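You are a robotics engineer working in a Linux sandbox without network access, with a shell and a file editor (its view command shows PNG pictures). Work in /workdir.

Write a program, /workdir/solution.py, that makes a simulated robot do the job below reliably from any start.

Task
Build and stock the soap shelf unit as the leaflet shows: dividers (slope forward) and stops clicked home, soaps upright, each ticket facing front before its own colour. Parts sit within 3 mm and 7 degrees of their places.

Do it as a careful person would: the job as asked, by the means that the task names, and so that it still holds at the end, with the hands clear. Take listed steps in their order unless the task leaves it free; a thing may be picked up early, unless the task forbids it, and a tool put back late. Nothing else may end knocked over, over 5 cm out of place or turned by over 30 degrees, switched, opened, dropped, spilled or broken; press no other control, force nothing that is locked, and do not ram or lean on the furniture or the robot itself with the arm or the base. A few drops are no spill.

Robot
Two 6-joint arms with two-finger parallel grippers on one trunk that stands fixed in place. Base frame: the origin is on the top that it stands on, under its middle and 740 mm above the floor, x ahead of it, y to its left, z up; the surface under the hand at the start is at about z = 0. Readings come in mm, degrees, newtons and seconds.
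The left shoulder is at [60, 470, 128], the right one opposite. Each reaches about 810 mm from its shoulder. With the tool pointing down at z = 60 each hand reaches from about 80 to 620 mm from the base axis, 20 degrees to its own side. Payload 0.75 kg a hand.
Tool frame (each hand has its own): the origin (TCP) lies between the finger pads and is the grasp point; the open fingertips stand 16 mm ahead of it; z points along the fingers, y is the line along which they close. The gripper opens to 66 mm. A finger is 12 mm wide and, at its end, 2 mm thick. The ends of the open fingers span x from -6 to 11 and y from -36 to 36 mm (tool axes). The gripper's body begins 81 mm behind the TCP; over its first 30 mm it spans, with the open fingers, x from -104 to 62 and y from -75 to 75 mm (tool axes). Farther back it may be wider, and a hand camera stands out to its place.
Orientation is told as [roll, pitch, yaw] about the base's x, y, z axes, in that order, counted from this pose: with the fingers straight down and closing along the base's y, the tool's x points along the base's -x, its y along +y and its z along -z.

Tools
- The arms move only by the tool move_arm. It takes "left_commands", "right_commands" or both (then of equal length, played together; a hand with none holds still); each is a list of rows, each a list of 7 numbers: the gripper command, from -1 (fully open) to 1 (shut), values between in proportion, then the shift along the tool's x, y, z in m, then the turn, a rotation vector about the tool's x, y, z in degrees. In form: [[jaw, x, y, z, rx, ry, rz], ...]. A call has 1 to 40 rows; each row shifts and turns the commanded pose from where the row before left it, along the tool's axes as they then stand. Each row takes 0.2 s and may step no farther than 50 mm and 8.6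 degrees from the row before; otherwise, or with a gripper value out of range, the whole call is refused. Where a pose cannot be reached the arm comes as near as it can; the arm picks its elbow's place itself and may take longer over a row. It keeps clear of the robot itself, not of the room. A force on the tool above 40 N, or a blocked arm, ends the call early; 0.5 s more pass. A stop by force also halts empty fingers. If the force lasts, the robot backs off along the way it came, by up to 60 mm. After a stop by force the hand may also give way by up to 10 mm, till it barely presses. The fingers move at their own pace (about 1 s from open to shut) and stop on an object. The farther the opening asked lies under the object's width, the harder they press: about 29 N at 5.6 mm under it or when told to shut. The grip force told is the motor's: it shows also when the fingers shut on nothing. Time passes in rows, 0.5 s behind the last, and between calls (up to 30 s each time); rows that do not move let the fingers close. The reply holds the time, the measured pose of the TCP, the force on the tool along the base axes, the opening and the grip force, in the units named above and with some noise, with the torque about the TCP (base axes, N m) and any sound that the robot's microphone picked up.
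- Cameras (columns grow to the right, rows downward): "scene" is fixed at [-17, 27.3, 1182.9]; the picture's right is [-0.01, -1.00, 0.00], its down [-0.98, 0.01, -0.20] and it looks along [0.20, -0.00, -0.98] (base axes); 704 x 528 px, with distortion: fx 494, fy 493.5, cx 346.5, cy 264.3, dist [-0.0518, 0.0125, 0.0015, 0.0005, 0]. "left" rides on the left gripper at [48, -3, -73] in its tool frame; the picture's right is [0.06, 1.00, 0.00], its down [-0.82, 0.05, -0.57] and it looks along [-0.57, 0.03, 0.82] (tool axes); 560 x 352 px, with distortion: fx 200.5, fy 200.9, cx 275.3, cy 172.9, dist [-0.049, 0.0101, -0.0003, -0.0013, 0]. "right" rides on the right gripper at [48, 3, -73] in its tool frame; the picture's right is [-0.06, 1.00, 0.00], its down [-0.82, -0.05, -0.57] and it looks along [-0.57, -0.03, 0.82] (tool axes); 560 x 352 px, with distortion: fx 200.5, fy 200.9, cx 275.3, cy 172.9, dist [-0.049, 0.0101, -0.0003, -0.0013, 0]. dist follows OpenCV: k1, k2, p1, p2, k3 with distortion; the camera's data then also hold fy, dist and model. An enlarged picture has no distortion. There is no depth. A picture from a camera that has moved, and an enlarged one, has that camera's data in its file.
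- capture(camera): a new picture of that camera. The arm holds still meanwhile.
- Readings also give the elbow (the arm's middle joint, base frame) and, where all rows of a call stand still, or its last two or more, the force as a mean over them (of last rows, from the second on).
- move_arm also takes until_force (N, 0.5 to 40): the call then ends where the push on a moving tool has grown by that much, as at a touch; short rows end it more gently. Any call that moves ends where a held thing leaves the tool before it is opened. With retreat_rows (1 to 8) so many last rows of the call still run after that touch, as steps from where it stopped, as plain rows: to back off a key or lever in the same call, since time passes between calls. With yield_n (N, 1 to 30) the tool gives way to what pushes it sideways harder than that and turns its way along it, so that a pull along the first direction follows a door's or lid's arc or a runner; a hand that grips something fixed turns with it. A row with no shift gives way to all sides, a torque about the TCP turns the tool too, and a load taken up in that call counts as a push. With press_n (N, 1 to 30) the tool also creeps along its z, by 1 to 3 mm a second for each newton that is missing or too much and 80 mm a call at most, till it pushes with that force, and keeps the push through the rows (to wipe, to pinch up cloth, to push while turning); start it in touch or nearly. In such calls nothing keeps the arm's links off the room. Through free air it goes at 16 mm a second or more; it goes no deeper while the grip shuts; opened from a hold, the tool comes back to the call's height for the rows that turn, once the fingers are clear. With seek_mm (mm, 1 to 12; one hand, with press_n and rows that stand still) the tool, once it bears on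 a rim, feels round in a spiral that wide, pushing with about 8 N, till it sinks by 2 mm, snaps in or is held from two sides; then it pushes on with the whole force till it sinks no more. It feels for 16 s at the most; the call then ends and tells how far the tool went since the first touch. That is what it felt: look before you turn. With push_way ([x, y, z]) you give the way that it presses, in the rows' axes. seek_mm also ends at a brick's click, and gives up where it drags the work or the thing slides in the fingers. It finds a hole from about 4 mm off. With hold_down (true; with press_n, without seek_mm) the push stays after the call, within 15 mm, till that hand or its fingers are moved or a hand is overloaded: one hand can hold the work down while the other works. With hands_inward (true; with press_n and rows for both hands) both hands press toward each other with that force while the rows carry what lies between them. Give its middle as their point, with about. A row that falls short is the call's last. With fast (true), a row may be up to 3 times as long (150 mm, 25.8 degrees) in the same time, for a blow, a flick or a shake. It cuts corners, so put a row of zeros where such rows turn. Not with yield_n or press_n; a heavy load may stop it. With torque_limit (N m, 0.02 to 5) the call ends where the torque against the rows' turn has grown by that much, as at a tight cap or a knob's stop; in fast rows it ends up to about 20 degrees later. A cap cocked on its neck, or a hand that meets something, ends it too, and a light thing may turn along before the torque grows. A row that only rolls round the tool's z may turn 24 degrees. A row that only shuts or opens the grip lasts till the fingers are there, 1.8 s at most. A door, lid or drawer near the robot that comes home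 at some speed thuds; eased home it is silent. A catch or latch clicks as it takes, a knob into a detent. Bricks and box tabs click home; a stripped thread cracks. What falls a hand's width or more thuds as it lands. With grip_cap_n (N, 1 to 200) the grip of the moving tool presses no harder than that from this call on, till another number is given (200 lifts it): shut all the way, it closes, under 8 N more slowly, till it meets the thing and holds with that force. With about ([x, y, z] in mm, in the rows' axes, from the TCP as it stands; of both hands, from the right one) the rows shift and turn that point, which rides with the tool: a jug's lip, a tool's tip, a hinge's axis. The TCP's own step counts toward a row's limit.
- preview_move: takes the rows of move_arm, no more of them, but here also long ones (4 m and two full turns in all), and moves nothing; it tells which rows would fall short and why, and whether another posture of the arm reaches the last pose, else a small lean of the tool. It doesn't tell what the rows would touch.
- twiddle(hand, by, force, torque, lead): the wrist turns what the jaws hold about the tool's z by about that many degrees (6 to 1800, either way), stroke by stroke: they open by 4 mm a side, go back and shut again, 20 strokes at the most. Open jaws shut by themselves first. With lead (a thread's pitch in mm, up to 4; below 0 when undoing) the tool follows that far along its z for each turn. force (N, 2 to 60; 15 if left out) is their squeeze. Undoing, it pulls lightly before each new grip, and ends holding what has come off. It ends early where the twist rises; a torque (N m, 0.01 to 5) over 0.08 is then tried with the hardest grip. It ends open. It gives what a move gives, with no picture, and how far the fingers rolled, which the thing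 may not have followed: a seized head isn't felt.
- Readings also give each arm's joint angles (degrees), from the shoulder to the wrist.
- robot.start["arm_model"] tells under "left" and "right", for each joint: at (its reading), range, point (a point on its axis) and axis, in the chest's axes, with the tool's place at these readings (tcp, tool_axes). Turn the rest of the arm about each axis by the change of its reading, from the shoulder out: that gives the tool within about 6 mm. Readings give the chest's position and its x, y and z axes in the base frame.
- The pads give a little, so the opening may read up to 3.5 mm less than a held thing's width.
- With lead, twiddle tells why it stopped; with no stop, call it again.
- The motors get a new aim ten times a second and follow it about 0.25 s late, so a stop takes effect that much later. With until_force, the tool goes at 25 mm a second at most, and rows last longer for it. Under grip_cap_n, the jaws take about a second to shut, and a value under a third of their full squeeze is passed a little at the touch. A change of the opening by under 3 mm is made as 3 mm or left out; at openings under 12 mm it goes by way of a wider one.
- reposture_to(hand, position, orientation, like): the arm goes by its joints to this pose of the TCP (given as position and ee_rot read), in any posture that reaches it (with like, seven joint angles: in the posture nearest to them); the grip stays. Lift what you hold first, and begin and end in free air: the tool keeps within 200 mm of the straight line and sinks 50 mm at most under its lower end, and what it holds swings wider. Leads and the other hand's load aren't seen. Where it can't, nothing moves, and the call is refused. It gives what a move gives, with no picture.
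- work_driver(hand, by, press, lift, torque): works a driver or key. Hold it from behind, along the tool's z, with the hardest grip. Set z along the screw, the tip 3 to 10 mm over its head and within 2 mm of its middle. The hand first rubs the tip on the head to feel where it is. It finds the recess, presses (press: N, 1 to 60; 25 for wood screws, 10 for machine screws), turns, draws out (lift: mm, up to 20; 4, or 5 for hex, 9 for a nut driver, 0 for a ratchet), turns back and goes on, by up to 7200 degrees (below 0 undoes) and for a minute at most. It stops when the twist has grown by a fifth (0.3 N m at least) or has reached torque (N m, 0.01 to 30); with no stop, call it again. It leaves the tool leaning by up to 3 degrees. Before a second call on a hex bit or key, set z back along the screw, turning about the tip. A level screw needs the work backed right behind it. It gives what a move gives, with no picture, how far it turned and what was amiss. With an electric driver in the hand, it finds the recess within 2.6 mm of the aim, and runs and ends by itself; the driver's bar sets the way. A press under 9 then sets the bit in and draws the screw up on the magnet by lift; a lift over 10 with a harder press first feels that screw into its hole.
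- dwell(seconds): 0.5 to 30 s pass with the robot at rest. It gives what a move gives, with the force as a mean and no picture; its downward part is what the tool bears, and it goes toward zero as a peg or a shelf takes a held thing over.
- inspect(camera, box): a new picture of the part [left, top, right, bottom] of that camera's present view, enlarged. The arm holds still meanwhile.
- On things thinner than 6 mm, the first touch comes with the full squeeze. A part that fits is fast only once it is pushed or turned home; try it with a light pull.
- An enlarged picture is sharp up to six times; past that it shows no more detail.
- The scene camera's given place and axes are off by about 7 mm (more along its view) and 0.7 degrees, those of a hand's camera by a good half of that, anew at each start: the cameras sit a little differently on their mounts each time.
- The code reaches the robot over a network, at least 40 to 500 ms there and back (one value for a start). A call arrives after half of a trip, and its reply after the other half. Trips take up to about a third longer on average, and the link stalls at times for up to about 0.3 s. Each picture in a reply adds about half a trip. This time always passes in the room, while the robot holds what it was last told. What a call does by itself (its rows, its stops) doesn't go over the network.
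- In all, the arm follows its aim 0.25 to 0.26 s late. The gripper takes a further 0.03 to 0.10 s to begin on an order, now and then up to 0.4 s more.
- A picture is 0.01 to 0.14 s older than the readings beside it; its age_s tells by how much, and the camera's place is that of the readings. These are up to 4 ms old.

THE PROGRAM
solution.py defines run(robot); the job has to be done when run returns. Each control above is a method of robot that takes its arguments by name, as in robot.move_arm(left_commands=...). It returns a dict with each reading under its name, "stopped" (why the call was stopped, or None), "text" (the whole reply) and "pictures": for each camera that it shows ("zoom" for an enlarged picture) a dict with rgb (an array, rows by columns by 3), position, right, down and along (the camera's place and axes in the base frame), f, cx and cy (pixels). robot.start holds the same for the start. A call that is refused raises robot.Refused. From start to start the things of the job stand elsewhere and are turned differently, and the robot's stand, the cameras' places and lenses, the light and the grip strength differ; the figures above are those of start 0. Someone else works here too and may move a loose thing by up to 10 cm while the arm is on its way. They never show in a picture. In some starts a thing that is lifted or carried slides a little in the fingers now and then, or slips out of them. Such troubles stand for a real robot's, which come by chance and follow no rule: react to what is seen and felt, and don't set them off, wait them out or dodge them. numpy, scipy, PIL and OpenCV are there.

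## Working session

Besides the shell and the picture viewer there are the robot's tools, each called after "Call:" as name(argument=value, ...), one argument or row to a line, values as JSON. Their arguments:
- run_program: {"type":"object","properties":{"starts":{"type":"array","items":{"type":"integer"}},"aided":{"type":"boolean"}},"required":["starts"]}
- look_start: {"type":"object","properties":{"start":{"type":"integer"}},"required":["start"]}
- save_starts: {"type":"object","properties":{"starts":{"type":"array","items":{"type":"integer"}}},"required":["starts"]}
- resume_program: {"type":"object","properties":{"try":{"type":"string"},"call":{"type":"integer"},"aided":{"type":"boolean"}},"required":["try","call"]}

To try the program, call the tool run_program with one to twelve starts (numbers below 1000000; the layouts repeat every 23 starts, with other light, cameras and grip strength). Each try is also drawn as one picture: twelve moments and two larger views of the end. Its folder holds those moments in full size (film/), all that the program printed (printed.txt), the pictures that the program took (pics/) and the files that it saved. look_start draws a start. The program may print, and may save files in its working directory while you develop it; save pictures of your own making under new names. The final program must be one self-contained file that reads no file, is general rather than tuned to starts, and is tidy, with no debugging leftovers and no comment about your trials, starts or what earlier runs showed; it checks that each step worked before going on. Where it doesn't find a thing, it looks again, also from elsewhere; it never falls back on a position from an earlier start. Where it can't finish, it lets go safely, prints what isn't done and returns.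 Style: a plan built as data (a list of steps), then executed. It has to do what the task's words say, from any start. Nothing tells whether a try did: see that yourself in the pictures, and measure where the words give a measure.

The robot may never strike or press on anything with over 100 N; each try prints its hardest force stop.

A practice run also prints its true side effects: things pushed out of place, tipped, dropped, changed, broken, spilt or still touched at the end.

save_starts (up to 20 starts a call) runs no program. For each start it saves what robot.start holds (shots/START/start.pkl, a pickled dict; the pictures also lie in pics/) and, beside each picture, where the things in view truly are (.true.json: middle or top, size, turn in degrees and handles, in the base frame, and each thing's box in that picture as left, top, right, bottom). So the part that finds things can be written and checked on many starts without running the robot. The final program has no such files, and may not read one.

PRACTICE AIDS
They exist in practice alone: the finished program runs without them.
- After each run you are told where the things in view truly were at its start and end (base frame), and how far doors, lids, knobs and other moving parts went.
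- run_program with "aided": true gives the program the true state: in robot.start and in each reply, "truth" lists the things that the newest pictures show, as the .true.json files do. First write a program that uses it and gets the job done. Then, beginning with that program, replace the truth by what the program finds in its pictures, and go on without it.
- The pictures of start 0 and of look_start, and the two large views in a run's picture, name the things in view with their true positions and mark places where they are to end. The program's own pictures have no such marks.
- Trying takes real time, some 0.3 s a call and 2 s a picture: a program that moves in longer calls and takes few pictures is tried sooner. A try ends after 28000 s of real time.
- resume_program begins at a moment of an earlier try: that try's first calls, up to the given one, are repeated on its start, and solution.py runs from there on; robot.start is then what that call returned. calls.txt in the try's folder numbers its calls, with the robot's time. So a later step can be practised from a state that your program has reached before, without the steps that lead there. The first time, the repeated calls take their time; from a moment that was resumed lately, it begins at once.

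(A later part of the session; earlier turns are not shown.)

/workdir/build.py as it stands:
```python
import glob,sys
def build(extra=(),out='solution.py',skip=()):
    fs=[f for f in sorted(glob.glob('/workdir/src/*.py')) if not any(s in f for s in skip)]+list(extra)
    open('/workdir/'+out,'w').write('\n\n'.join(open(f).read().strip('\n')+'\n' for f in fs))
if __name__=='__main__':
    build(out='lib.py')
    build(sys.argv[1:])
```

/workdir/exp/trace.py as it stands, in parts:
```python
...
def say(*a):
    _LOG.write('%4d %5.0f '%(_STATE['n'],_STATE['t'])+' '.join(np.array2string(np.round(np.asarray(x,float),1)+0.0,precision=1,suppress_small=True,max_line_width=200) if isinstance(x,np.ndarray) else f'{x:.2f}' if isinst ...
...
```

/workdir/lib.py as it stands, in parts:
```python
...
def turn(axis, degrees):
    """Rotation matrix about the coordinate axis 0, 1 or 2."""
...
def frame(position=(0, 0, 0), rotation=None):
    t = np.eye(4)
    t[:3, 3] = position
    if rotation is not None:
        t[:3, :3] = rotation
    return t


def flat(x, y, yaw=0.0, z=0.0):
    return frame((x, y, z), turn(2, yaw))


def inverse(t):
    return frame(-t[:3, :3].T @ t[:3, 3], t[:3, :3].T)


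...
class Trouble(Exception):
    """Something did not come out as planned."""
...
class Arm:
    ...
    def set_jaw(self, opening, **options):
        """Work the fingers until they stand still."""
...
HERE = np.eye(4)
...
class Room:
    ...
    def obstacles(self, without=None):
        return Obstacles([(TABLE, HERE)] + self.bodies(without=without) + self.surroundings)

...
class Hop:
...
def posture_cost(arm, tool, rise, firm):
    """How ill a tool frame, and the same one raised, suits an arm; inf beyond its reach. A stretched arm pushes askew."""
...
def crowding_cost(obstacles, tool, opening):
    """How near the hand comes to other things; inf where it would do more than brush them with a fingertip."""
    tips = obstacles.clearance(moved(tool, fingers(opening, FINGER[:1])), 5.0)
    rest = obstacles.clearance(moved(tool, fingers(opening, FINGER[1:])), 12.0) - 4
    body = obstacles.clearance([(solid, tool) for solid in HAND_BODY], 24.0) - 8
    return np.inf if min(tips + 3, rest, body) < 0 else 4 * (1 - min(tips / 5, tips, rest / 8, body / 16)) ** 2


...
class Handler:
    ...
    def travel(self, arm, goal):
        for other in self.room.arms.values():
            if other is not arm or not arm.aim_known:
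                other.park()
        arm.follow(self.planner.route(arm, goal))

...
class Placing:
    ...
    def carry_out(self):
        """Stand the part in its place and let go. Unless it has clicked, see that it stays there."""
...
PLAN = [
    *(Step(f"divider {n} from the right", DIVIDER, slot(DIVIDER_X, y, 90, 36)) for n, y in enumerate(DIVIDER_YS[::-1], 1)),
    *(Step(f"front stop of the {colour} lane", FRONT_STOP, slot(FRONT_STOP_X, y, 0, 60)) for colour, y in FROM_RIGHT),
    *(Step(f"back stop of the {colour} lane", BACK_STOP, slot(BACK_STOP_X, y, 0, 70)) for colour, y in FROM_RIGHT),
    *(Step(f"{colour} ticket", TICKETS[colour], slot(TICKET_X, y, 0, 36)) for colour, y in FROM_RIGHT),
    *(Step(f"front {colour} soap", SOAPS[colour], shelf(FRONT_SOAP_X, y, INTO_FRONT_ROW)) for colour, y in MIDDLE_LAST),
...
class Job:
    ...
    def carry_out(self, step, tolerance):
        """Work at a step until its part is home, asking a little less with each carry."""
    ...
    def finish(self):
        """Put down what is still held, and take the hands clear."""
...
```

```bash
cd /workdir && cat src/k_job.py; cat exp/trace.py; cat exp/drop1.py; cat mkresume.py
```

```text
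# ---------------------------------------------------------------- the job

@dataclass(frozen=True, eq=False)
class Step:
    """One part of the leaflet: its name, its shape and its place in the base."""
    name: str
    shape: Shape
    place: Place


AROUND_SLOT = ((0, 0), (0, 0), (0, 2), (0, -2), (1.5, 0), (-1.5, 0), (0, 4), (0, -4), (0, 0))
AROUND_LANE = ((0, 0), (-1.5, 0), (-1.5, 2), (-1.5, -2), (-3.5, 0), (1.5, 0))
INTO_FRONT_ROW = ((6, 68), (5, 59), (5, 40), (4, 15), (0, 1.2))
INTO_BACK_ROW = ((14, 70), (-2.2, 60), (-2.2, 42), (-1, 22), (0, 1.2))
FRONT_SOAP_X, BACK_SOAP_X = -12.0, 16.7


def slot(x, y, yaw, start):
    return Place("base", flat(x, y, yaw, SLOT_FLOOR), ((0, start), (0, 18), (0, 2.5)), AROUND_SLOT)


def shelf(x, y, way):
    return Place("base", flat(x, y, 0, DECK), way, AROUND_LANE, EITHER_FACE)


# The slots fill from the right, so that a free one is left in which a part can change hands.
# The middle soaps come last, so that only they have to be gripped between neighbours.
FROM_RIGHT = list(zip(COLOURS, LANES))[::-1]
MIDDLE_LAST = sorted(FROM_RIGHT, key=lambda lane: lane[1] == 0)
PLAN = [
    *(Step(f"divider {n} from the right", DIVIDER, slot(DIVIDER_X, y, 90, 36)) for n, y in enumerate(DIVIDER_YS[::-1], 1)),
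    *(Step(f"front stop of the {colour} lane", FRONT_STOP, slot(FRONT_STOP_X, y, 0, 60)) for colour, y in FROM_RIGHT),
    *(Step(f"back stop of the {colour} lane", BACK_STOP, slot(BACK_STOP_X, y, 0, 70)) for colour, y in FROM_RIGHT),
    *(Step(f"{colour} ticket", TICKETS[colour], slot(TICKET_X, y, 0, 36)) for colour, y in FROM_RIGHT),
    *(Step(f"front {colour} soap", SOAPS[colour], shelf(FRONT_SOAP_X, y, INTO_FRONT_ROW)) for colour, y in MIDDLE_LAST),
    *(Step(f"back {colour} soap", SOAPS[colour], shelf(BACK_SOAP_X, y, INTO_BACK_ROW)) for colour, y in MIDDLE_LAST),
]

RACK_SLOTS = [(part.shape.kind, Place("rack", part.pose, ((0, 68), (0, 17), (0, 2)), AROUND_SLOT)) for part in racked_parts()]
SLOTS = [(step.shape.kind, step.place) for step in PLAN] + RACK_SLOTS


class Job:
    """Works through the plan. After any trouble it takes stock of the bench before it tries again."""

    ATTEMPTS = 10
    AIMED, ACCEPTED, ALLOWED = 1.9, 2.7, 3.0

    def __init__(self, robot):
        self.room = Room(robot)
        self.planner = Planner(self.room)
        self.handler = Handler(self.room, self.planner)
        self.trouble = self.carry = None

    def attempt(self, action, *arguments):
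        """Whether an action went through without trouble."""
        try:
            if self.trouble:
                self.recover()
            self.trouble = None
            action(*arguments)
        except Trouble as trouble:
            self.trouble = trouble
        return not self.trouble

    def persist(self, action):
        if not any(self.attempt(action) for _ in range(3)):
            raise self.trouble

    def find_fixtures(self):
        for name in FIXTURES:
            if not any(self.room.find_fixture(camera, name) for camera in self.handler.cameras()):
                raise Trouble(f"the {name} was not found")

    def prepare(self):
        self.find_fixtures()
        for side in ("right", "left"):
            self.handler.calibrate(self.room.arms[side])
        self.handler.park()
        self.room.find_soaps("scene")

    def free_hands(self):
        """Make sure of what the hands hold, and open those that hold nothing."""
        for arm in self.room.arms.values():
            if arm.load:
                arm.set_jaw(0)
                with contextlib.suppress(Trouble):
                    self.handler.check_grip(arm)
            if arm.load is None and arm.opening == 0:
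                arm.set_jaw(arm.width + 12)

    def recover(self):
        """Draw back, look at the whole bench anew, and look for the part if one was lost."""
        self.free_hands()
        self.find_fixtures()
        self.handler.park()
        self.room.find_soaps("scene")
        if self.carry and self.is_missing(self.carry[0].part):
            self.handler.seek(*self.carry)
        self.carry = None

    def is_missing(self, part):
        """Whether a part was lost and has not turned up again."""
        known, needed = (sum(each.shape is part.shape for each in things) for things in (self.room.parts, PLAN))
        return part not in self.room.parts and known < needed

    def done(self, step, tolerance):
        part = self.room.occupant(step.place.holder, step.place.pose)
        return part is not None and part.home and distance(part.pose, step.place.pose) < tolerance

    def parts_for(self, step):
        """The parts that could go to a step's place. One that is in the base already comes first."""
        if step.shape.kind != "soap":
            self.room.find_soaps("scene")
        else:
            for camera in self.handler.cameras():
                self.room.find_soaps(camera)
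                if self.room.spares(step.shape) or self.room.occupant(step.place.holder, step.place.pose):
                    break
        spares, standing = self.room.spares(step.shape), self.room.occupant(step.place.holder, step.place.pose)
        if not (spares or standing):
            raise Trouble(f"no {step.shape.kind} was found")
        return [standing] if standing else [part for part in spares if part.holder == "base"] or spares

    def choose_hop(self, step):
        slots = [place for kind, place in SLOTS
                 if kind == step.shape.kind and place is not step.place and not self.room.occupant(place.holder, place.pose)]
        for arm in self.room.arms.values():
            if arm.load and (hop := self.planner.onward_hop(arm, step.place, slots)):
                return hop
            if arm.load:
                self.handler.lay_down(arm)
        return self.planner.next_hop(self.parts_for(step), step.place, slots)

    def advance(self, step):
        """Make one carry toward a step."""
        hop = self.choose_hop(step)
        self.carry = hop, [(hop.place.holder, hop.goal), (hop.part.holder, hop.part.pose)]
        try:
            if hop.part.holder != hop.side:
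                self.handler.take(hop)
            Placing(self.handler, hop, hop.place is step.place).carry_out()
        except Trouble:
            self.planner.mishaps.update([(hop.part, hop.side), (hop.side, hop.grip), (hop.part, spot_of(hop.place))])
            raise
        self.carry = None

    def carry_out(self, step, tolerance):
        """Work at a step until its part is home, asking a little less with each carry."""
        for number in range(self.ATTEMPTS):
            if self.done(step, min(tolerance + 0.2 * max(number - 1, 0), self.ACCEPTED)):
                return
            self.attempt(self.advance, step)
        if not self.done(step, self.ALLOWED):
            raise Trouble(f"{step.name}: {self.trouble or 'it does not stay in its place'}")

    def review(self):
        """Measure all the soaps once more, in case one was pushed by the next."""
        base = self.room.frame_of("base")
        arm = self.room.arms["left" if base[1, 3] > 30 else "right"]
        self.handler.travel(arm, tool_at(base[:3, 3] + (-10, 0, 135)))
        base, picture = self.room.look(arm.side, "base")
        for part in self.room.parts:
            if part.shape.kind == "soap" and part.holder == "base":
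                fit = self.room.fit_resting(arm.side, picture, part, base @ part.pose, 1, rise=0.3)
                if fit.share > 0.6:
                    part.pose = slid_on_level(part.pose, inverse(base) @ fit.pose, part.shape.middle)

    def finish(self):
        """Put down what is still held, and take the hands clear."""
        self.free_hands()
        self.handler.park()
        for arm in self.room.arms.values():
            if arm.load:
                self.handler.lay_down(arm)
        self.handler.park()


def run(robot):
    job = Job(robot)
    try:
        job.persist(job.prepare)
        for step in PLAN:
            job.carry_out(step, job.AIMED)
        job.persist(job.review)
        for step in PLAN:
            job.carry_out(step, job.ACCEPTED)
    except Trouble as trouble:
        print(f"Stopped early: {trouble}.")
    for _ in range(3):
        with contextlib.suppress(Trouble):
            job.finish()
            break
    undone = [step.name for step in PLAN if not job.done(step, job.ALLOWED)]
    print(f"Not done: {', '.join(undone)}." if undone else "The unit is built and stocked.")
import pickle as _pk, time as _tm, traceback as _tb
_LOG=open('log.txt','w');_STATE={'n':0,'t':0.0,'job':None,'log':[],'truth':None}
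def say(*a):
    _LOG.write('%4d %5.0f '%(_STATE['n'],_STATE['t'])+' '.join(np.array2string(np.round(np.asarray(x,float),1)+0.0,precision=1,suppress_small=True,max_line_width=200) if isinstance(x,np.ndarray) else f'{x:.2f}' if isinstance(x,float) else str(x) for x in a)+'\n');_LOG.flush()
def _shape(s): return next((n for n,v in dict(DIVIDER=DIVIDER,FRONT_STOP=FRONT_STOP,BACK_STOP=BACK_STOP,**{'T'+k:v for k,v in TICKETS.items()},**{'S'+k:v for k,v in SOAPS.items()}).items() if v is s))
def _snap():
    j=_STATE['job']
    if j is None: return None
    R=j.room
    return dict(values=R.survey.values.copy(),doubt=R.survey.doubt.astype(np.float32),fixtures=set(R.survey.fixtures),parts=[(_shape(p.shape),p.holder,p.pose.copy(),p.home) for p in R.parts],arms={s:dict(q=a.q.copy(),aim=a.aim.copy(),width=a.width,opening=a.opening,leads=a.leads.copy(),grip=a.grip and dict(a.grip.__dict__)) for s,a in R.arms.items()})
class Recorder:
    def __init__(s,r): s._r=r;s.start=r.start;s.Refused=r.Refused;s._add('start',{},r.start)
    def _add(s,name,k,r):
        c=dict(r)
        if isinstance(c.get('pictures'),dict): c['pictures']={n:{a:b for a,b in p.items() if a!='rgb'} for n,p in c['pictures'].items()}
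        _STATE['t']=c.get('time',_STATE['t']);_STATE['truth']=c.get('truth') or _STATE['truth']
        if name=='move_arm':
            if r['stopped'] or r.get('heard') or 'out of reach' in r['text']: say('  !!',r['stopped'],r.get('heard'),[l for l in r['text'].split('\n') if 'reach' in l or 'short' in l])
            c.pop('text');k={a:(np.array(b,np.float32) if 'commands' in a else b) for a,b in k.items()}
        _STATE['log'].append((name,k,c,_snap() if name!='move_arm' else None))
    def __getattr__(s,name):
        f=getattr(s._r,name)
        def g(**k):
            r=f(**k);_STATE['n']+=1;s._add(name,k,r);return r
        return g
def _wrap(cls,name,after=None,before=None):
    if not hasattr(cls,name): return
    f=getattr(cls,name)
    def g(*a,**k):
        c=before(*a,**k) if before else None
        try: r=f(*a,**k)
        except Trouble as e:
            if not getattr(e,'said',0): say('TROUBLE',name,e);e.said=1
            raise
        if after: after(r,c,*a,**k)
        return r
    setattr(cls,name,g)
def _gname(g,shape):
    return '%d/%.0f/%.0f'%(g.width,g.depth,math.degrees(math.asin(-g.tool[2,0])))+' yaw %.0f'%yaw_of(g.tool@frame((0,0,0),DOWN))
def _true(part,R,pose=None):
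    T=_STATE['truth']
    if not T: return ''
    c=apply(R.pose_of(part) if pose is None else R.frame_of(part.holder)@pose,(0,0,part.shape.height/2));m=min((t for t in T if part.shape.kind in t['name']),key=lambda t:np.linalg.norm(t['centre']-c),default=None)
    return '' if m is None or np.linalg.norm(m['centre']-c)>40 else 'true-believed %s yaw %s tilt %s'%(np.round(m['centre']-c,1),m['yaw'],m['tilt'])
_wrap(Job,'__init__',lambda r,c,j,*a:_STATE.update(job=j))
_wrap(Job,'carry_out',lambda r,c,j,s,t:c and say('STEP END',s.name),lambda j,s,t:not j.done(s,t) and (say('STEP',s.name) or 1))
_wrap(Planner,'next_hop',lambda h,c,p,*a,**k:say('HOP',h.side,h.part.holder,h.part.pose[:2,3],'->',h.place.holder,h.place.pose[:2,3],_gname(h.grip,h.part.shape),float(h.cost)))
_wrap(Room,'fit_fixture',lambda f,c,R,cam,p,n,*a:say('  fit',cam,n,untwist(inverse(R.survey.predict(cam,p,n)[0])@f.pose),f.seen,float(f.share)))
_wrap(Room,'fit_part',lambda f,c,R,cam,p,part,d,pose=None,**k:say('  part' if part.holder not in SIDES else '  hold %.1f'%R.arms[cam].width,part.shape.kind,untwist(inverse(R.pose_of(part) if pose is None else pose)@f.pose),f.seen,float(f.share),float(f.proof),_true(part,R)))
_wrap(Room,'fit_fingers',lambda f,c,R,s,w:say('  fingers',s,f.seen,f.share,R.survey.mount(s)[:3,3]))
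_wrap(Room,'find_soaps',lambda f,c,R,*a,**k:say('soaps',[(_shape(p.shape)[1],*p.pose[:2,3].round().astype(int).tolist(),round(yaw_of(p.pose)) if p.upright else 'lies %s'%p.pose[2:,:3].round().tolist()) for p in R.parts if p.holder=='table']))
_wrap(Arm,'settle',lambda r,c,a,t,*x,**k:say('  settle',_STATE['n']-c[1],c[0],'->',a.miss(t)),lambda a,t,*x,**k:(a.miss(t),_STATE['n']))
_wrap(Arm,'go',lambda r,c,a,*t,**k:say('  go',a.miss(t[-1])))
_wrap(Handler,'travel',lambda r,c,h,a,t:say('  travel',a.miss(t)))
_wrap(Arm,'push',lambda r,c,a,n:say('  push',n,untwist(inverse(c)@a.tool),np.array(a.reply[a.side+'_ft_force'])),lambda a,n:a.tool)
_wrap(Arm,'set_jaw',lambda r,c,a,o,**k:say('  jaw',o,a.width,a.reply[a.side+'_gripper_force'],untwist(inverse(c)@a.tool)),lambda a,o,**k:a.tool)
_wrap(Handler,'take',lambda r,c,h,hop:say('  held',untwist(hop.grip.tool@hop.part.pose)))
_wrap(Room,'fit_held',lambda f,c,R,side,p,h,play:say('  hold %.1f'%R.arms[side].width,R.arms[side].load.shape.kind,untwist(inverse(R.arms[side].load.pose)@f[0].pose),f[0].seen,float(f[0].proof),'SLID' if f[1] else '',_true(R.arms[side].load,R,f[0].pose)))
_wrap(Room,'lose',None,lambda R,p:say('LOSE',_shape(p.shape),p.holder,R.pose_of(p)[:3,3]))
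_wrap(Placing,'regrip',lambda r,c,p:say('  regripped',untwist(inverse(c)@p.part.pose)),lambda p:say('  REGRIP') or p.part.pose)
_wrap(Placing,'seat_plate',lambda r,c,p:say('  seat',r,p.offset,float(p.height())))
_wrap(Placing,'lower_soap',lambda r,c,p:say('  seat',r,p.offset,float(p.height())))
_wrap(Placing,'carry_out',lambda r,c,p:say('  put',untwist(inverse(p.place.pose)@p.part.pose)))
_wrap(Job,'review',lambda r,c,j:say('REVIEW',[(s.name[0]+s.shape.material[0],*(p.pose-s.place.pose)[:2,3].round(1).tolist()) for s in PLAN[-6:] if (p:=j.room.occupant('base',s.place.pose))]))
_wrap(Handler,'seek',lambda r,c,h,hop,x:say('SEEK',hop.part in h.room.parts,hop.part.holder));_wrap(Handler,'lay_down',None,lambda h,a:say('LAY DOWN'))
_wrap(Room,'shows',lambda r,c,R,cam,p,part,f:r or say('NOT SHOWN',float(f.share),float(R.agreement(cam,p,part,f.pose)) if part.shape.kind=='soap' else ''))
_wrap(Job,'prepare');_wrap(Job,'advance');_wrap(Job,'recover',None,lambda j:say('RECOVER'))
_wrap(Planner,'onward_hop',lambda h,c,p,*a,**k:h and say('ONWARD',h.side,'->',h.place.holder,h.place.pose[:2,3]))
_run=run
def run(robot):
    t0=_tm.time()
    try: _run(Recorder(robot))
    except Exception: say(_tb.format_exc());print(_tb.format_exc()[-400:])
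    finally:
        say('END real %.0f cpu %.0f'%(_tm.time()-t0,_tm.process_time()));_STATE['log'].append(('end',{},{},_snap()));_pk.dump(_STATE['log'],open('log.pkl','wb'))
def body(job):
    R,H=job.room,job.handler;arm=next(a for a in R.arms.values() if a.load);part=arm.load
    hop=Hop(part,arm.side,arm.grip,PLAN[13].place,0,0)
    pose=flat(340,-330,-90,20)@frame((0,0,0),turn(1,50))
    say('posture',float(posture_cost(arm,pose@inverse(part.pose),40,False)),float(crowding_cost(R.obstacles(),pose@inverse(part.pose),66)))
    H.travel(arm,pose@inverse(part.pose))
    arm.set_jaw(66);arm.opening=0
    job.trouble=Trouble('dropped');job.carry=hop,[('base',hop.goal),('table',flat(423.6,-130.8))]
    try:
        for step in (PLAN[13],PLAN[16]):
            job.carry_out(step, job.AIMED)
    except Trouble as t: say('STOP',t)
    job.finish()
"""python3 mkresume.py 016_start8 303 exp/body.py : dev build that restores the logged state and calls body(job)"""
import sys,pickle,base64,zlib,numpy as np
sys.path.insert(0,'/workdir')
from build import build
import glob
d,n,body=sys.argv[1],int(sys.argv[2]),sys.argv[3]
L=pickle.load(open(glob.glob('/workdir/runs/%s'%d)[0]+'/log.pkl','rb'))
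st=dict(L[0][2]);st.pop('truth',None)
st['pictures']={k:dict(p,rgb=np.zeros((4,4,3),np.uint8)) for k,p in st['pictures'].items()}
blob=base64.b64encode(zlib.compress(pickle.dumps((st,L[n][3])))).decode()
open('/tmp/resume_part.py','w').write('''
import base64 as _b64, zlib as _zl
_ST,_S=_pk.loads(_zl.decompress(_b64.b64decode(%r)))
def _restored(robot):
    robot.start=_ST;_STATE['log'][0]=('start',{},dict(_ST,pictures={n:{a:b for a,b in p.items() if a!='rgb'} for n,p in _ST['pictures'].items()}),None)
    job=Job(robot);R=job.room;S=_S
    R.survey.values=S['values'].copy();R.survey.doubt=S['doubt'].astype(float);R.survey.fixtures=S['fixtures'];R.survey.fold()
    sh=lambda k:TICKETS[k[1:]] if k[0]=='T' else SOAPS[k[1:]] if k[0]=='S' else globals()[k]
    R.parts=[Part(sh(k),h,p.copy(),home) for k,h,p,home in S['parts']]
    for h,a in R.arms.items():
        for k,v in S['arms'][h].items(): setattr(a,k,v)
        a.grip=a.grip and Grip(**a.grip);a.load=next((p for p in R.parts if p.holder==h),None);a.aim_known=True
    R.surroundings=keep_outs(R.frame_of('base'),R.frame_of('rack'))
    return job
'''%blob+open(body).read()+'''
def _run(robot): body(_restored(robot))
''')
build(out='lib.py');build(['exp/trace.py','/tmp/resume_part.py'])
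```

```bash
cd /workdir && cat > exp/drop1.py <<'EOF'
def body(job):
    R,H=job.room,job.handler;arm=next(a for a in R.arms.values() if a.load);part=arm.load
    hop=Hop(part,arm.side,arm.grip,PLAN[13].place,HERE,0)
    pose=flat(330,-400,90,30)@frame((0,0,0),turn(0,50))
    say('posture',float(posture_cost(arm,pose@inverse(part.pose),40,False)),float(crowding_cost(R.obstacles(),pose@inverse(part.pose),66)))
    H.travel(arm,pose@inverse(part.pose))
    arm.set_jaw(66);arm.opening=0
    job.trouble=Trouble('dropped');job.carry=hop,[('base',hop.goal),('table',flat(423.6,-130.8))]
    try:
        for step in (PLAN[13],PLAN[16]):
            job.carry_out(step, job.AIMED)
    except Trouble as t: say('STOP',t)
    job.finish()
EOF
python3 mkresume.py 016_start4 518 exp/drop1.py; cat /tmp/p1.py | head -40
```

```text
import sys,time; sys.path.insert(0,'/workdir')
from dev import *; from lib import *
class Fake:
    def __init__(s,st): s.start=st
def setup(n):
    s=pickle.load(open(f'/workdir/shots/{n}/start.pkl','rb'));p=Picture(s['pictures']['scene'])
    tr=json.load(open(f'/workdir/shots/{n}/pics/000_scene.true.json'))['things']
    _,B=find_base(p,p.pose,BENCH,np.arange(-20,21,2));_,Rk=find_rack(p,p.pose)
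    g=[x for x in tr if x['name']=='green price ticket'][0];off=np.array(g['centre'][:2])-Rk[:2,3]
    J=Job(Fake(s));R=J.room
    R.survey.set_fixture('base',flat(*(B[:2,3]+off)));R.survey.set_fixture('rack',flat(*g['centre'][:2],g['yaw']+90))
    R.surroundings=keep_outs(R.frame_of('base'),R.frame_of('rack'))
    for x in tr:
        if 'soap' in x['name']: R.parts.append(Part(SOAPS[x['name'].split()[0]],'table',flat(*x['centre'][:2],x['yaw']+90)))
    return J
def gname(g,shape):
    return '%d/%.0f/%.0f'%(g.width,g.depth,math.degrees(math.asin(-g.tool[2,0])))
if __name__=='__main__':
  for n in map(int,sys.argv[1:]):
    J=setup(n);R=J.room;t=time.time();o=f"{n} base {R.frame_of('base')[:2,3].round()} rack {R.frame_of('rack')[:2,3]} soaps {len(R.parts)-13}:";hops=0
    for step in PLAN:
        o+=' |'
        for k in range(4):
            if J.done(step,2):break
            parts=[p for p in R.parts if p.shape is step.shape and not p.home];parts=[p for p in parts if p.holder=='base'] or parts
            if not parts: o+=' none';break
            halts=[x for kk,x in SLOTS if kk==step.shape.kind and x is not step.place and not R.occupant(x.holder,x.pose)]
            try: h=J.planner.next_hop(parts,step.place,halts)
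            except Trouble: o+=' FAIL';break
            h.part.holder,h.part.pose=h.place.holder,h.place.pose;h.part.home=h.place.holder=='base' and distance(h.place.pose,step.place.pose)<1
            o+=f" {h.side[0].upper()}{gname(h.grip,step.shape)}:{h.cost:.0f}{'' if h.place.holder=='base' else h.place.holder[0]}";hops+=1
    print(o,'hops',hops,f'{time.time()-t:.0f}s',flush=True)
```

Call:
resume_program(
  try="016_start4",
  call=518,
  aided=true,
)

```text
start 4: the program ran to its end; ended at 932 s after 123 calls; force stops 0; side effects: none; picture: runs/023_start4/film.png
truly, at the start (base frame, mm): green price ticket middle [204.0, 184.0, 23.0], turned -84.0 degrees; green soap carton middle [148.0, -48.0, 42.0], turned -72.0 degrees; green soap carton middle [242.0, -231.0, 42.0], turned -126.0 degrees; pink price ticket middle [211.0, 120.0, 23.0], turned -84.0 degrees; pink soap carton middle [51.0, -216.0, 42.0], turned -129.0 degrees; pink soap carton middle [402.0, -229.0, 42.0], turned 28.0 degrees; orange price ticket middle [197.0, 248.0, 23.0], turned -84.0 degrees; orange soap carton middle [191.0, -372.0, 42.0], turned 143.0 degrees; orange soap carton middle [426.0, -133.0, 42.0], turned 161.0 degrees; divider middle [333.0, 198.0, 35.0], turned -174.0 degrees; divider middle [369.0, 201.0, 35.0], turned -174.0 degrees; divider middle [405.0, 205.0, 35.0], turned -174.0 degrees; divider middle [441.0, 209.0, 35.0], turned -174.0 degrees; front stop middle [237.0, 252.0, 23.0], turned -84.0 degrees; back stop middle [284.0, 257.0, 36.0], turned -84.0 degrees; front stop middle [244.0, 188.0, 23.0], turned -84.0 degrees
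truly, at the end (base frame, mm): green price ticket middle [226.0, 14.0, 26.0], turned -90.0 degrees; green soap carton middle [148.0, -48.0, 42.0], turned -72.0 degrees; green soap carton middle [242.0, -231.0, 42.0], turned -126.0 degrees; pink price ticket middle [226.0, -50.0, 26.0], turned -90.0 degrees; pink soap carton middle [51.0, -216.0, 42.0], turned -129.0 degrees; pink soap carton middle [402.0, -229.0, 42.0], turned 28.0 degrees; orange price ticket middle [226.0, -114.0, 26.0], turned -90.0 degrees; orange soap carton middle [271.0, -114.0, 60.0], turned 89.0 degrees; orange soap carton middle [175.0, -127.0, 22.0], turned 11.0 degrees; divider middle [292.0, -146.0, 38.0], turned -90.0 degrees; divider middle [292.0, -82.0, 38.0], turned -90.0 degrees; divider middle [292.0, -18.0, 38.0], turned -90.0 degrees; divider middle [292.0, 46.0, 38.0], turned -90.0 degrees; front stop middle [255.0, 14.0, 26.0], turned -90.0 degrees; back stop middle [323.0, 14.0, 39.0], turned -90.0 degrees; front stop middle [255.0, -50.0, 26.0], turned -90.0 degrees
```

```bash
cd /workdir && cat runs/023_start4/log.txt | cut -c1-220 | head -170
```

```text
   0   750 posture 1.34 0.00
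   2   758   travel [ 1.1  1.9  1.  -0.2  0.   0.2]
   3   759   jaw 66 65.60 0.30 [ 0.3 -0.1  0.3 -0.1  0.   0. ]
   3   759 STEP front orange soap
   3   759 RECOVER
   5   762   jaw 0 55.60 9.60 [-0.2 -0.2  0.1 -0.1  0.   0. ]
   6   763   !! None None ['right hand out of reach, approached as far as the arm can: row 5 (row 5: joint 5 at its end (1 is at the shoulder); short by 18.0 mm and 0.0 degrees)']
   6   763 TROUBLE recover the right arm was stopped: out of reach
   6   763 RECOVER
   7   764   jaw 0 55.60 9.20 [ 0.   0.2 -0.3  0.   0.   0. ]
   8   765   !! None None ['right hand out of reach, approached as far as the arm can: row 2 (row 2: joint 5 at its end (1 is at the shoulder); short by 23.0 mm and 0.0 degrees)']
   8   765 TROUBLE recover the right arm was stopped: out of reach
   8   765 RECOVER
   9   766   jaw 0 55.60 9.20 [ 0.   0.2 -0.3  0.1  0.   0. ]
  10   767   !! None None ['right hand out of reach, approached as far as the arm can: row 2 (row 2: joint 5 at its end (1 is at the shoulder); short by 18.0 mm and 0.0 degrees)']
  10   767 TROUBLE recover the right arm was stopped: out of reach
  10   767 RECOVER
  11   768   jaw 0 55.60 9.50 [ 0.   0.1 -0.3  0.1  0.   0. ]
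  12   770   !! None None ['right hand out of reach, approached as far as the arm can: row 2 (row 2: joint 5 at its end (1 is at the shoulder); short by 23.0 mm and 0.0 degrees)']
  12   770 TROUBLE recover the right arm was stopped: out of reach
  12   770 RECOVER
  13   770   jaw 0 55.60 9.40 [ 0.   0.1 -0.3  0.1  0.   0. ]
  14   772   !! None None ['right hand out of reach, approached as far as the arm can: row 2 (row 2: joint 5 at its end (1 is at the shoulder); short by 12.0 mm and 0.0 degrees)']
  14   772 TROUBLE recover the right arm was stopped: out of reach
  14   772 RECOVER
  15   773   jaw 0 55.60 9.40 [ 0.   0.1 -0.3  0.1  0.   0. ]
  19   778   fit scene base [-1.4 -0.2  1.8  0.1  1.1  0.1] 1996 0.60
  21   778   fit scene rack [ 0.  -0.2 -0.2  0.  -0.2 -0.2] 522 0.92
  22   778 soaps [('g', 239, -229, 145), ('g', 144, -47, 19), ('p', 400, -227, 118), ('p', 47, -215, 142), ('o', 189, -371, 53)]
  22   778 ONWARD right -> base [-12. -64.]
  23   787   travel [-0.3 -1.1 -2.8 -0.4  0.2  0.3]
  24   787   fit right base [-0.1  0.   0.3  0.  -0.1  0. ] 897 0.58
  25   787   hold 55.6 soap [ 0.6 -0.5  0.2 -0.1 -0.3  0.1] 65 0.11  true-believed [-0.  -5.8 -3.7] yaw 89.0 tilt 9
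  26   790   go [-0.5  0.8  0.3  0.1 -0.2 -0.1]
  27   790   fit right base [ 0.  -0.2  0.2  0.  -0.2  0. ] 866 0.59
  28   790   hold 55.6 soap [ 0.6  1.6 -0.1  0.  -0.4  0. ] 53 0.13  true-believed [-0.9 -7.3 -3.4] yaw 90.0 tilt 9
  28   790   settle 0 [-0.7  0.6  0.7  0.1 -0.3  0. ] -> [-0.7  0.6  0.7  0.1 -0.3  0. ]
  29   794   go [-0.5 -4.1 -5.1 -0.6  0.5 -0.2]
  29   794 LOSE Sorange right [ 275.3 -108.8   63.3]
  29   794 TROUBLE lower_soap a soap slipped out
  29   794 RECOVER
  31   796   jaw 69.20 66.00 0.00 [ 0.7 -2.1  5.5  0.6  0.4 -0.1]
  34   800   fit scene base [-0.6  0.   1.  -0.1  0.9 -0.1] 2030 0.61
  36   800   fit scene rack [ 0.   0.  -0.3  0.  -0.3  0. ] 521 0.92
  38   800   part soap [-19.7 -10.4   0.4   0.    0.   22.2] 44 0.16 0.18 true-believed [  9.1 -14.4 -20. ] yaw 11.0 tilt 90
  38   800   part soap [-1.1  4.   1.1  4.   0.   0. ] 252 0.42 0.44 true-believed [-0.5  0.9  8.5] yaw 11.0 tilt 90
  38   800   part soap [ 2.7 -0.3 -4.4  0.  11.2  0. ] 40 0.16 0.17 true-believed [  1.6 -15.6  -5. ] yaw 11.0 tilt 90
  38   800 soaps [('g', 239, -229, 145), ('g', 144, -47, 19), ('p', 400, -227, 118), ('p', 47, -215, 142), ('o', 189, -371, 53), ('o', 179, -169, 'lies [[-1.0, 0.0, 0.0], [0.0, 0.0, 0.0]]')]
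  39   800 soaps [('g', 239, -229, 145), ('g', 144, -47, 19), ('p', 400, -227, 118), ('p', 47, -215, 142), ('o', 189, -371, 53), ('o', 179, -169, 'lies [[-1.0, 0.0, 0.0], [0.0, 0.0, 0.0]]')]
  39   800 HOP right table [ 189.2 -371.5] -> base [-12. -64.] 54/17/-0 yaw 0 0.39
  40   810   travel [-2.1 -0.5  0.2  0.1  0.3  0.2]
  41   810   part soap [ 0.7 -1.  -0.2  0.   0.1 -0.2] 210 0.95 0.93 true-believed [ 1.8 -0.5  0. ] yaw 143.0 tilt 0
  42   812   go [-0.3  0.   0.5  0.1  0.3  0. ]
  43   812   part soap [ 0.1  0.3 -0.4  0.   0.1 -0.1] 235 0.96 0.95 true-believed [ 0.5 -0.6  0. ] yaw 143.0 tilt 0
  43   812   settle 0 [-0.7 -0.4  0.5  0.1  0.3 -0.1] -> [-0.7 -0.4  0.5  0.1  0.3 -0.1]
  44   814   go [-0.6  0.2  0.1 -0.2  0.  -0.2]
  45   814   part soap [ 0.2 -0.4 -0.5  0.   0.1  0.1] 277 0.96 0.92 true-believed [ 0.6 -0.9  0. ] yaw 143.0 tilt 0
  46   814   settle 1 [-0.9 -0.3  0.3 -0.1  0.   0. ] -> [ 0.5  0.6  0.6  0.  -0.2  0. ]
  49   818   jaw 0 53.60 8.40 [-0.2 -0.6  0.  -0.1 -0.1 -0.1]
  50   820   go [0.8 0.7 1.2 0.1 0.1 0. ]
  50   820   held [ 0.7  0.   0.5  0.  -0.1  0. ]
  51   825   travel [ 2.8 -1.7  0.3  0.2 -0.2 -0.1]
  52   825   fit right base [ 0.1  0.   0.4  0.  -0.2  0. ] 944 0.61
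  53   825   hold 53.6 soap [-0.8  1.1 -0.5  0.2  0.6 -0.3] 196 0.59  true-believed [ 0.8 -2.1  1. ] yaw 90.0 tilt 1
  54   827   go [-0.5  0.6  1.5  0.4 -0.1  0. ]
  55   827   fit right base [-0.2 -0.3  0.1  0.  -0.1  0. ] 897 0.59
  56   827   hold 53.6 soap [-0.1 -0.9  0.3  0.1 -0.1  0.4] 239 0.68  true-believed [ 0.7 -0.9  1. ] yaw 90.0 tilt 1
  57   829   settle 1 [-0.8  1.3  1.2  0.3  0.  -0.3] -> [ 0.6  0.7  1.4  0.2 -0.2  0. ]
  58   830   go [ 0.2  0.4 -1.3  0.1 -0.1  0. ]
  59   830   fit right base [-0.1  0.   0.2  0.  -0.2  0.1] 777 0.53
  60   833   go [ 0.4 -0.2 -1.2  0.2 -0.2  0.1]
  61   833   fit right base [ 0.  -0.1  0.1  0.  -0.1  0.1] 733 0.52
  62   835   go [-0.3  0.1 -1.3  0.1 -0.1  0.2]
  63   835   fit right base [-0.2  0.1  0.   0.   0.   0. ] 760 0.49
  63   835   settle 0 [-0.4  0.3 -1.1  0.2 -0.1  0.2] -> [-0.4  0.3 -1.1  0.2 -0.1  0.2]
  64   836   seat True (0, 0) 2.16
  65   837   jaw 59 58.80 0.10 [-0.1  0.1 -0.2 -0.1  0.   0. ]
  66   839   go [0.9 1.  0.9 0.3 0.  0.1]
  67   839   fit right base [-0.1  0.1  0.4  0.1  0.1  0. ] 1160 0.56
  67   839   part soap [ 0.3 -0.2  0.3  0.  -0.1 -1. ] 164 0.95 0.92 true-believed [ 1.3 -1.1  0. ] yaw 89.0 tilt 0
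  67   839   put [ 0.2 -0.2  0.   0.   0.  -1. ]
  67   839 STEP END front orange soap
  67   839 STEP back orange soap
  69   844 soaps [('g', 239, -229, 145), ('g', 144, -47, 19), ('p', 400, -227, 118), ('p', 47, -215, 142), ('o', 179, -169, 'lies [[-1.0, 0.0, 0.0], [0.0, 0.0, 0.0]]')]
  69   844 TROUBLE next_hop no hand reaches both the part and its place
  69   844 RECOVER
  71   844   fit scene base [-0.2  0.3  0.9  0.2  0.5  0. ] 2057 0.59
  73   844   fit scene rack [ 0.   0.  -0.4 -0.1 -0.3  0. ] 521 0.92
  74   844 soaps [('g', 239, -229, 145), ('g', 144, -47, 19), ('p', 400, -227, 118), ('p', 47, -215, 142), ('o', 179, -169, 'lies [[-1.0, 0.0, 0.0], [0.0, 0.0, 0.0]]')]
  75   844 soaps [('g', 239, -229, 145), ('g', 144, -47, 19), ('p', 400, -227, 118), ('p', 47, -215, 142), ('o', 179, -169, 'lies [[-1.0, 0.0, 0.0], [0.0, 0.0, 0.0]]')]
  75   844 TROUBLE next_hop no hand reaches both the part and its place
  75   844 RECOVER
  77   844   fit scene base [-0.3  0.1  0.6  0.1  0.4  0. ] 2046 0.59
  79   844   fit scene rack [ 0.   0.  -0.4 -0.1 -0.3  0. ] 520 0.92
  80   844 soaps [('g', 239, -229, 145), ('g', 144, -47, 19), ('p', 400, -227, 118), ('p', 47, -215, 142), ('o', 179, -169, 'lies [[-1.0, 0.0, 0.0], [0.0, 0.0, 0.0]]')]
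  81   844 soaps [('g', 239, -229, 145), ('g', 144, -47, 19), ('p', 400, -227, 118), ('p', 47, -215, 142), ('o', 179, -169, 'lies [[-1.0, 0.0, 0.0], [0.0, 0.0, 0.0]]')]
  81   844 TROUBLE next_hop no hand reaches both the part and its place
  81   844 RECOVER
  83   844   fit scene base [-0.4  0.2  0.6  0.2  0.4  0. ] 2052 0.59
  85   844   fit scene rack [ 0.   0.  -0.5 -0.1 -0.3  0. ] 515 0.91
  86   844 soaps [('g', 239, -229, 145), ('g', 144, -47, 19), ('p', 400, -227, 118), ('p', 47, -215, 142), ('o', 179, -169, 'lies [[-1.0, 0.0, 0.0], [0.0, 0.0, 0.0]]')]
  87   844 soaps [('g', 239, -229, 145), ('g', 144, -47, 19), ('p', 400, -227, 118), ('p', 47, -215, 142), ('o', 179, -169, 'lies [[-1.0, 0.0, 0.0], [0.0, 0.0, 0.0]]')]
  87   844 TROUBLE next_hop no hand reaches both the part and its place
  87   844 RECOVER
  89   844   fit scene base [-0.3  0.1  0.5  0.1  0.4  0. ] 2068 0.60
  91   844   fit scene rack [ 0.   0.  -0.5 -0.1 -0.3  0. ] 523 0.92
  92   844 soaps [('g', 239, -229, 145), ('g', 144, -47, 19), ('p', 400, -227, 118), ('p', 47, -215, 142), ('o', 179, -169, 'lies [[-1.0, 0.0, 0.0], [0.0, 0.0, 0.0]]')]
  93   844 soaps [('g', 239, -229, 145), ('g', 144, -47, 19), ('p', 400, -227, 118), ('p', 47, -215, 142), ('o', 179, -169, 'lies [[-1.0, 0.0, 0.0], [0.0, 0.0, 0.0]]')]
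  93   844 TROUBLE next_hop no hand reaches both the part and its place
  93   844 RECOVER
  95   844   fit scene base [-0.3  0.1  0.4  0.1  0.4  0. ] 2056 0.60
  97   844   fit scene rack [ 0.   0.  -0.5 -0.1 -0.3  0. ] 523 0.92
  98   844 soaps [('g', 239, -229, 145), ('g', 144, -47, 19), ('p', 400, -227, 118), ('p', 47, -215, 142), ('o', 179, -169, 'lies [[-1.0, 0.0, 0.0], [0.0, 0.0, 0.0]]')]
  99   844 soaps [('g', 239, -229, 145), ('g', 144, -47, 19), ('p', 400, -227, 118), ('p', 47, -215, 142), ('o', 179, -169, 'lies [[-1.0, 0.0, 0.0], [0.0, 0.0, 0.0]]')]
  99   844 TROUBLE next_hop no hand reaches both the part and its place
  99   844 RECOVER
 101   844   fit scene base [-0.2  0.1  0.4  0.1  0.3  0. ] 2062 0.59
 103   844   fit scene rack [ 0.   0.  -0.5 -0.1 -0.3  0. ] 520 0.92
 104   844 soaps [('g', 239, -229, 145), ('g', 144, -47, 19), ('p', 400, -227, 118), ('p', 47, -215, 142), ('o', 179, -169, 'lies [[-1.0, 0.0, 0.0], [0.0, 0.0, 0.0]]')]
 105   844 soaps [('g', 239, -229, 145), ('g', 144, -47, 19), ('p', 400, -227, 118), ('p', 47, -215, 142), ('o', 179, -169, 'lies [[-1.0, 0.0, 0.0], [0.0, 0.0, 0.0]]')]
 105   844 TROUBLE next_hop no hand reaches both the part and its place
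 105   844 RECOVER
 107   844   fit scene base [-0.3  0.1  0.3  0.1  0.3  0. ] 2048 0.59
 109   844   fit scene rack [ 0.1  0.  -0.5 -0.1 -0.3  0. ] 515 0.91
 110   844 soaps [('g', 239, -229, 145), ('g', 144, -47, 19), ('p', 400, -227, 118), ('p', 47, -215, 142), ('o', 179, -169, 'lies [[-1.0, 0.0, 0.0], [0.0, 0.0, 0.0]]')]
 111   844 soaps [('g', 239, -229, 145), ('g', 144, -47, 19), ('p', 400, -227, 118), ('p', 47, -215, 142), ('o', 179, -169, 'lies [[-1.0, 0.0, 0.0], [0.0, 0.0, 0.0]]')]
 111   844 TROUBLE next_hop no hand reaches both the part and its place
 111   844 RECOVER
 113   844   fit scene base [-0.3  0.1  0.3  0.1  0.3  0. ] 2065 0.60
 115   844   fit scene rack [ 0.   0.  -0.5 -0.1 -0.3  0. ] 521 0.92
 116   844 soaps [('g', 239, -229, 145), ('g', 144, -47, 19), ('p', 400, -227, 118), ('p', 47, -215, 142), ('o', 179, -169, 'lies [[-1.0, 0.0, 0.0], [0.0, 0.0, 0.0]]')]
 117   844 soaps [('g', 239, -229, 145), ('g', 144, -47, 19), ('p', 400, -227, 118), ('p', 47, -215, 142), ('o', 179, -169, 'lies [[-1.0, 0.0, 0.0], [0.0, 0.0, 0.0]]')]
 117   844 TROUBLE next_hop no hand reaches both the part and its place
 117   844 RECOVER
 119   844   fit scene base [-0.2  0.1  0.3  0.1  0.3  0. ] 2064 0.60
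 121   844   fit scene rack [ 0.1  0.  -0.5 -0.1 -0.3  0. ] 519 0.91
 122   844 soaps [('g', 239, -229, 145), ('g', 144, -47, 19), ('p', 400, -227, 118), ('p', 47, -215, 142), ('o', 179, -169, 'lies [[-1.0, 0.0, 0.0], [0.0, 0.0, 0.0]]')]
 123   844 soaps [('g', 239, -229, 145), ('g', 144, -47, 19), ('p', 400, -227, 118), ('p', 47, -215, 142), ('o', 179, -169, 'lies [[-1.0, 0.0, 0.0], [0.0, 0.0, 0.0]]')]
 123   844 TROUBLE next_hop no hand reaches both the part and its place
 123   844 TROUBLE carry_out back orange soap: no hand reaches both the part and its place
 123   844 STOP back orange soap: no hand reaches both the part and its place
 123   844 END real 266 cpu 97
```

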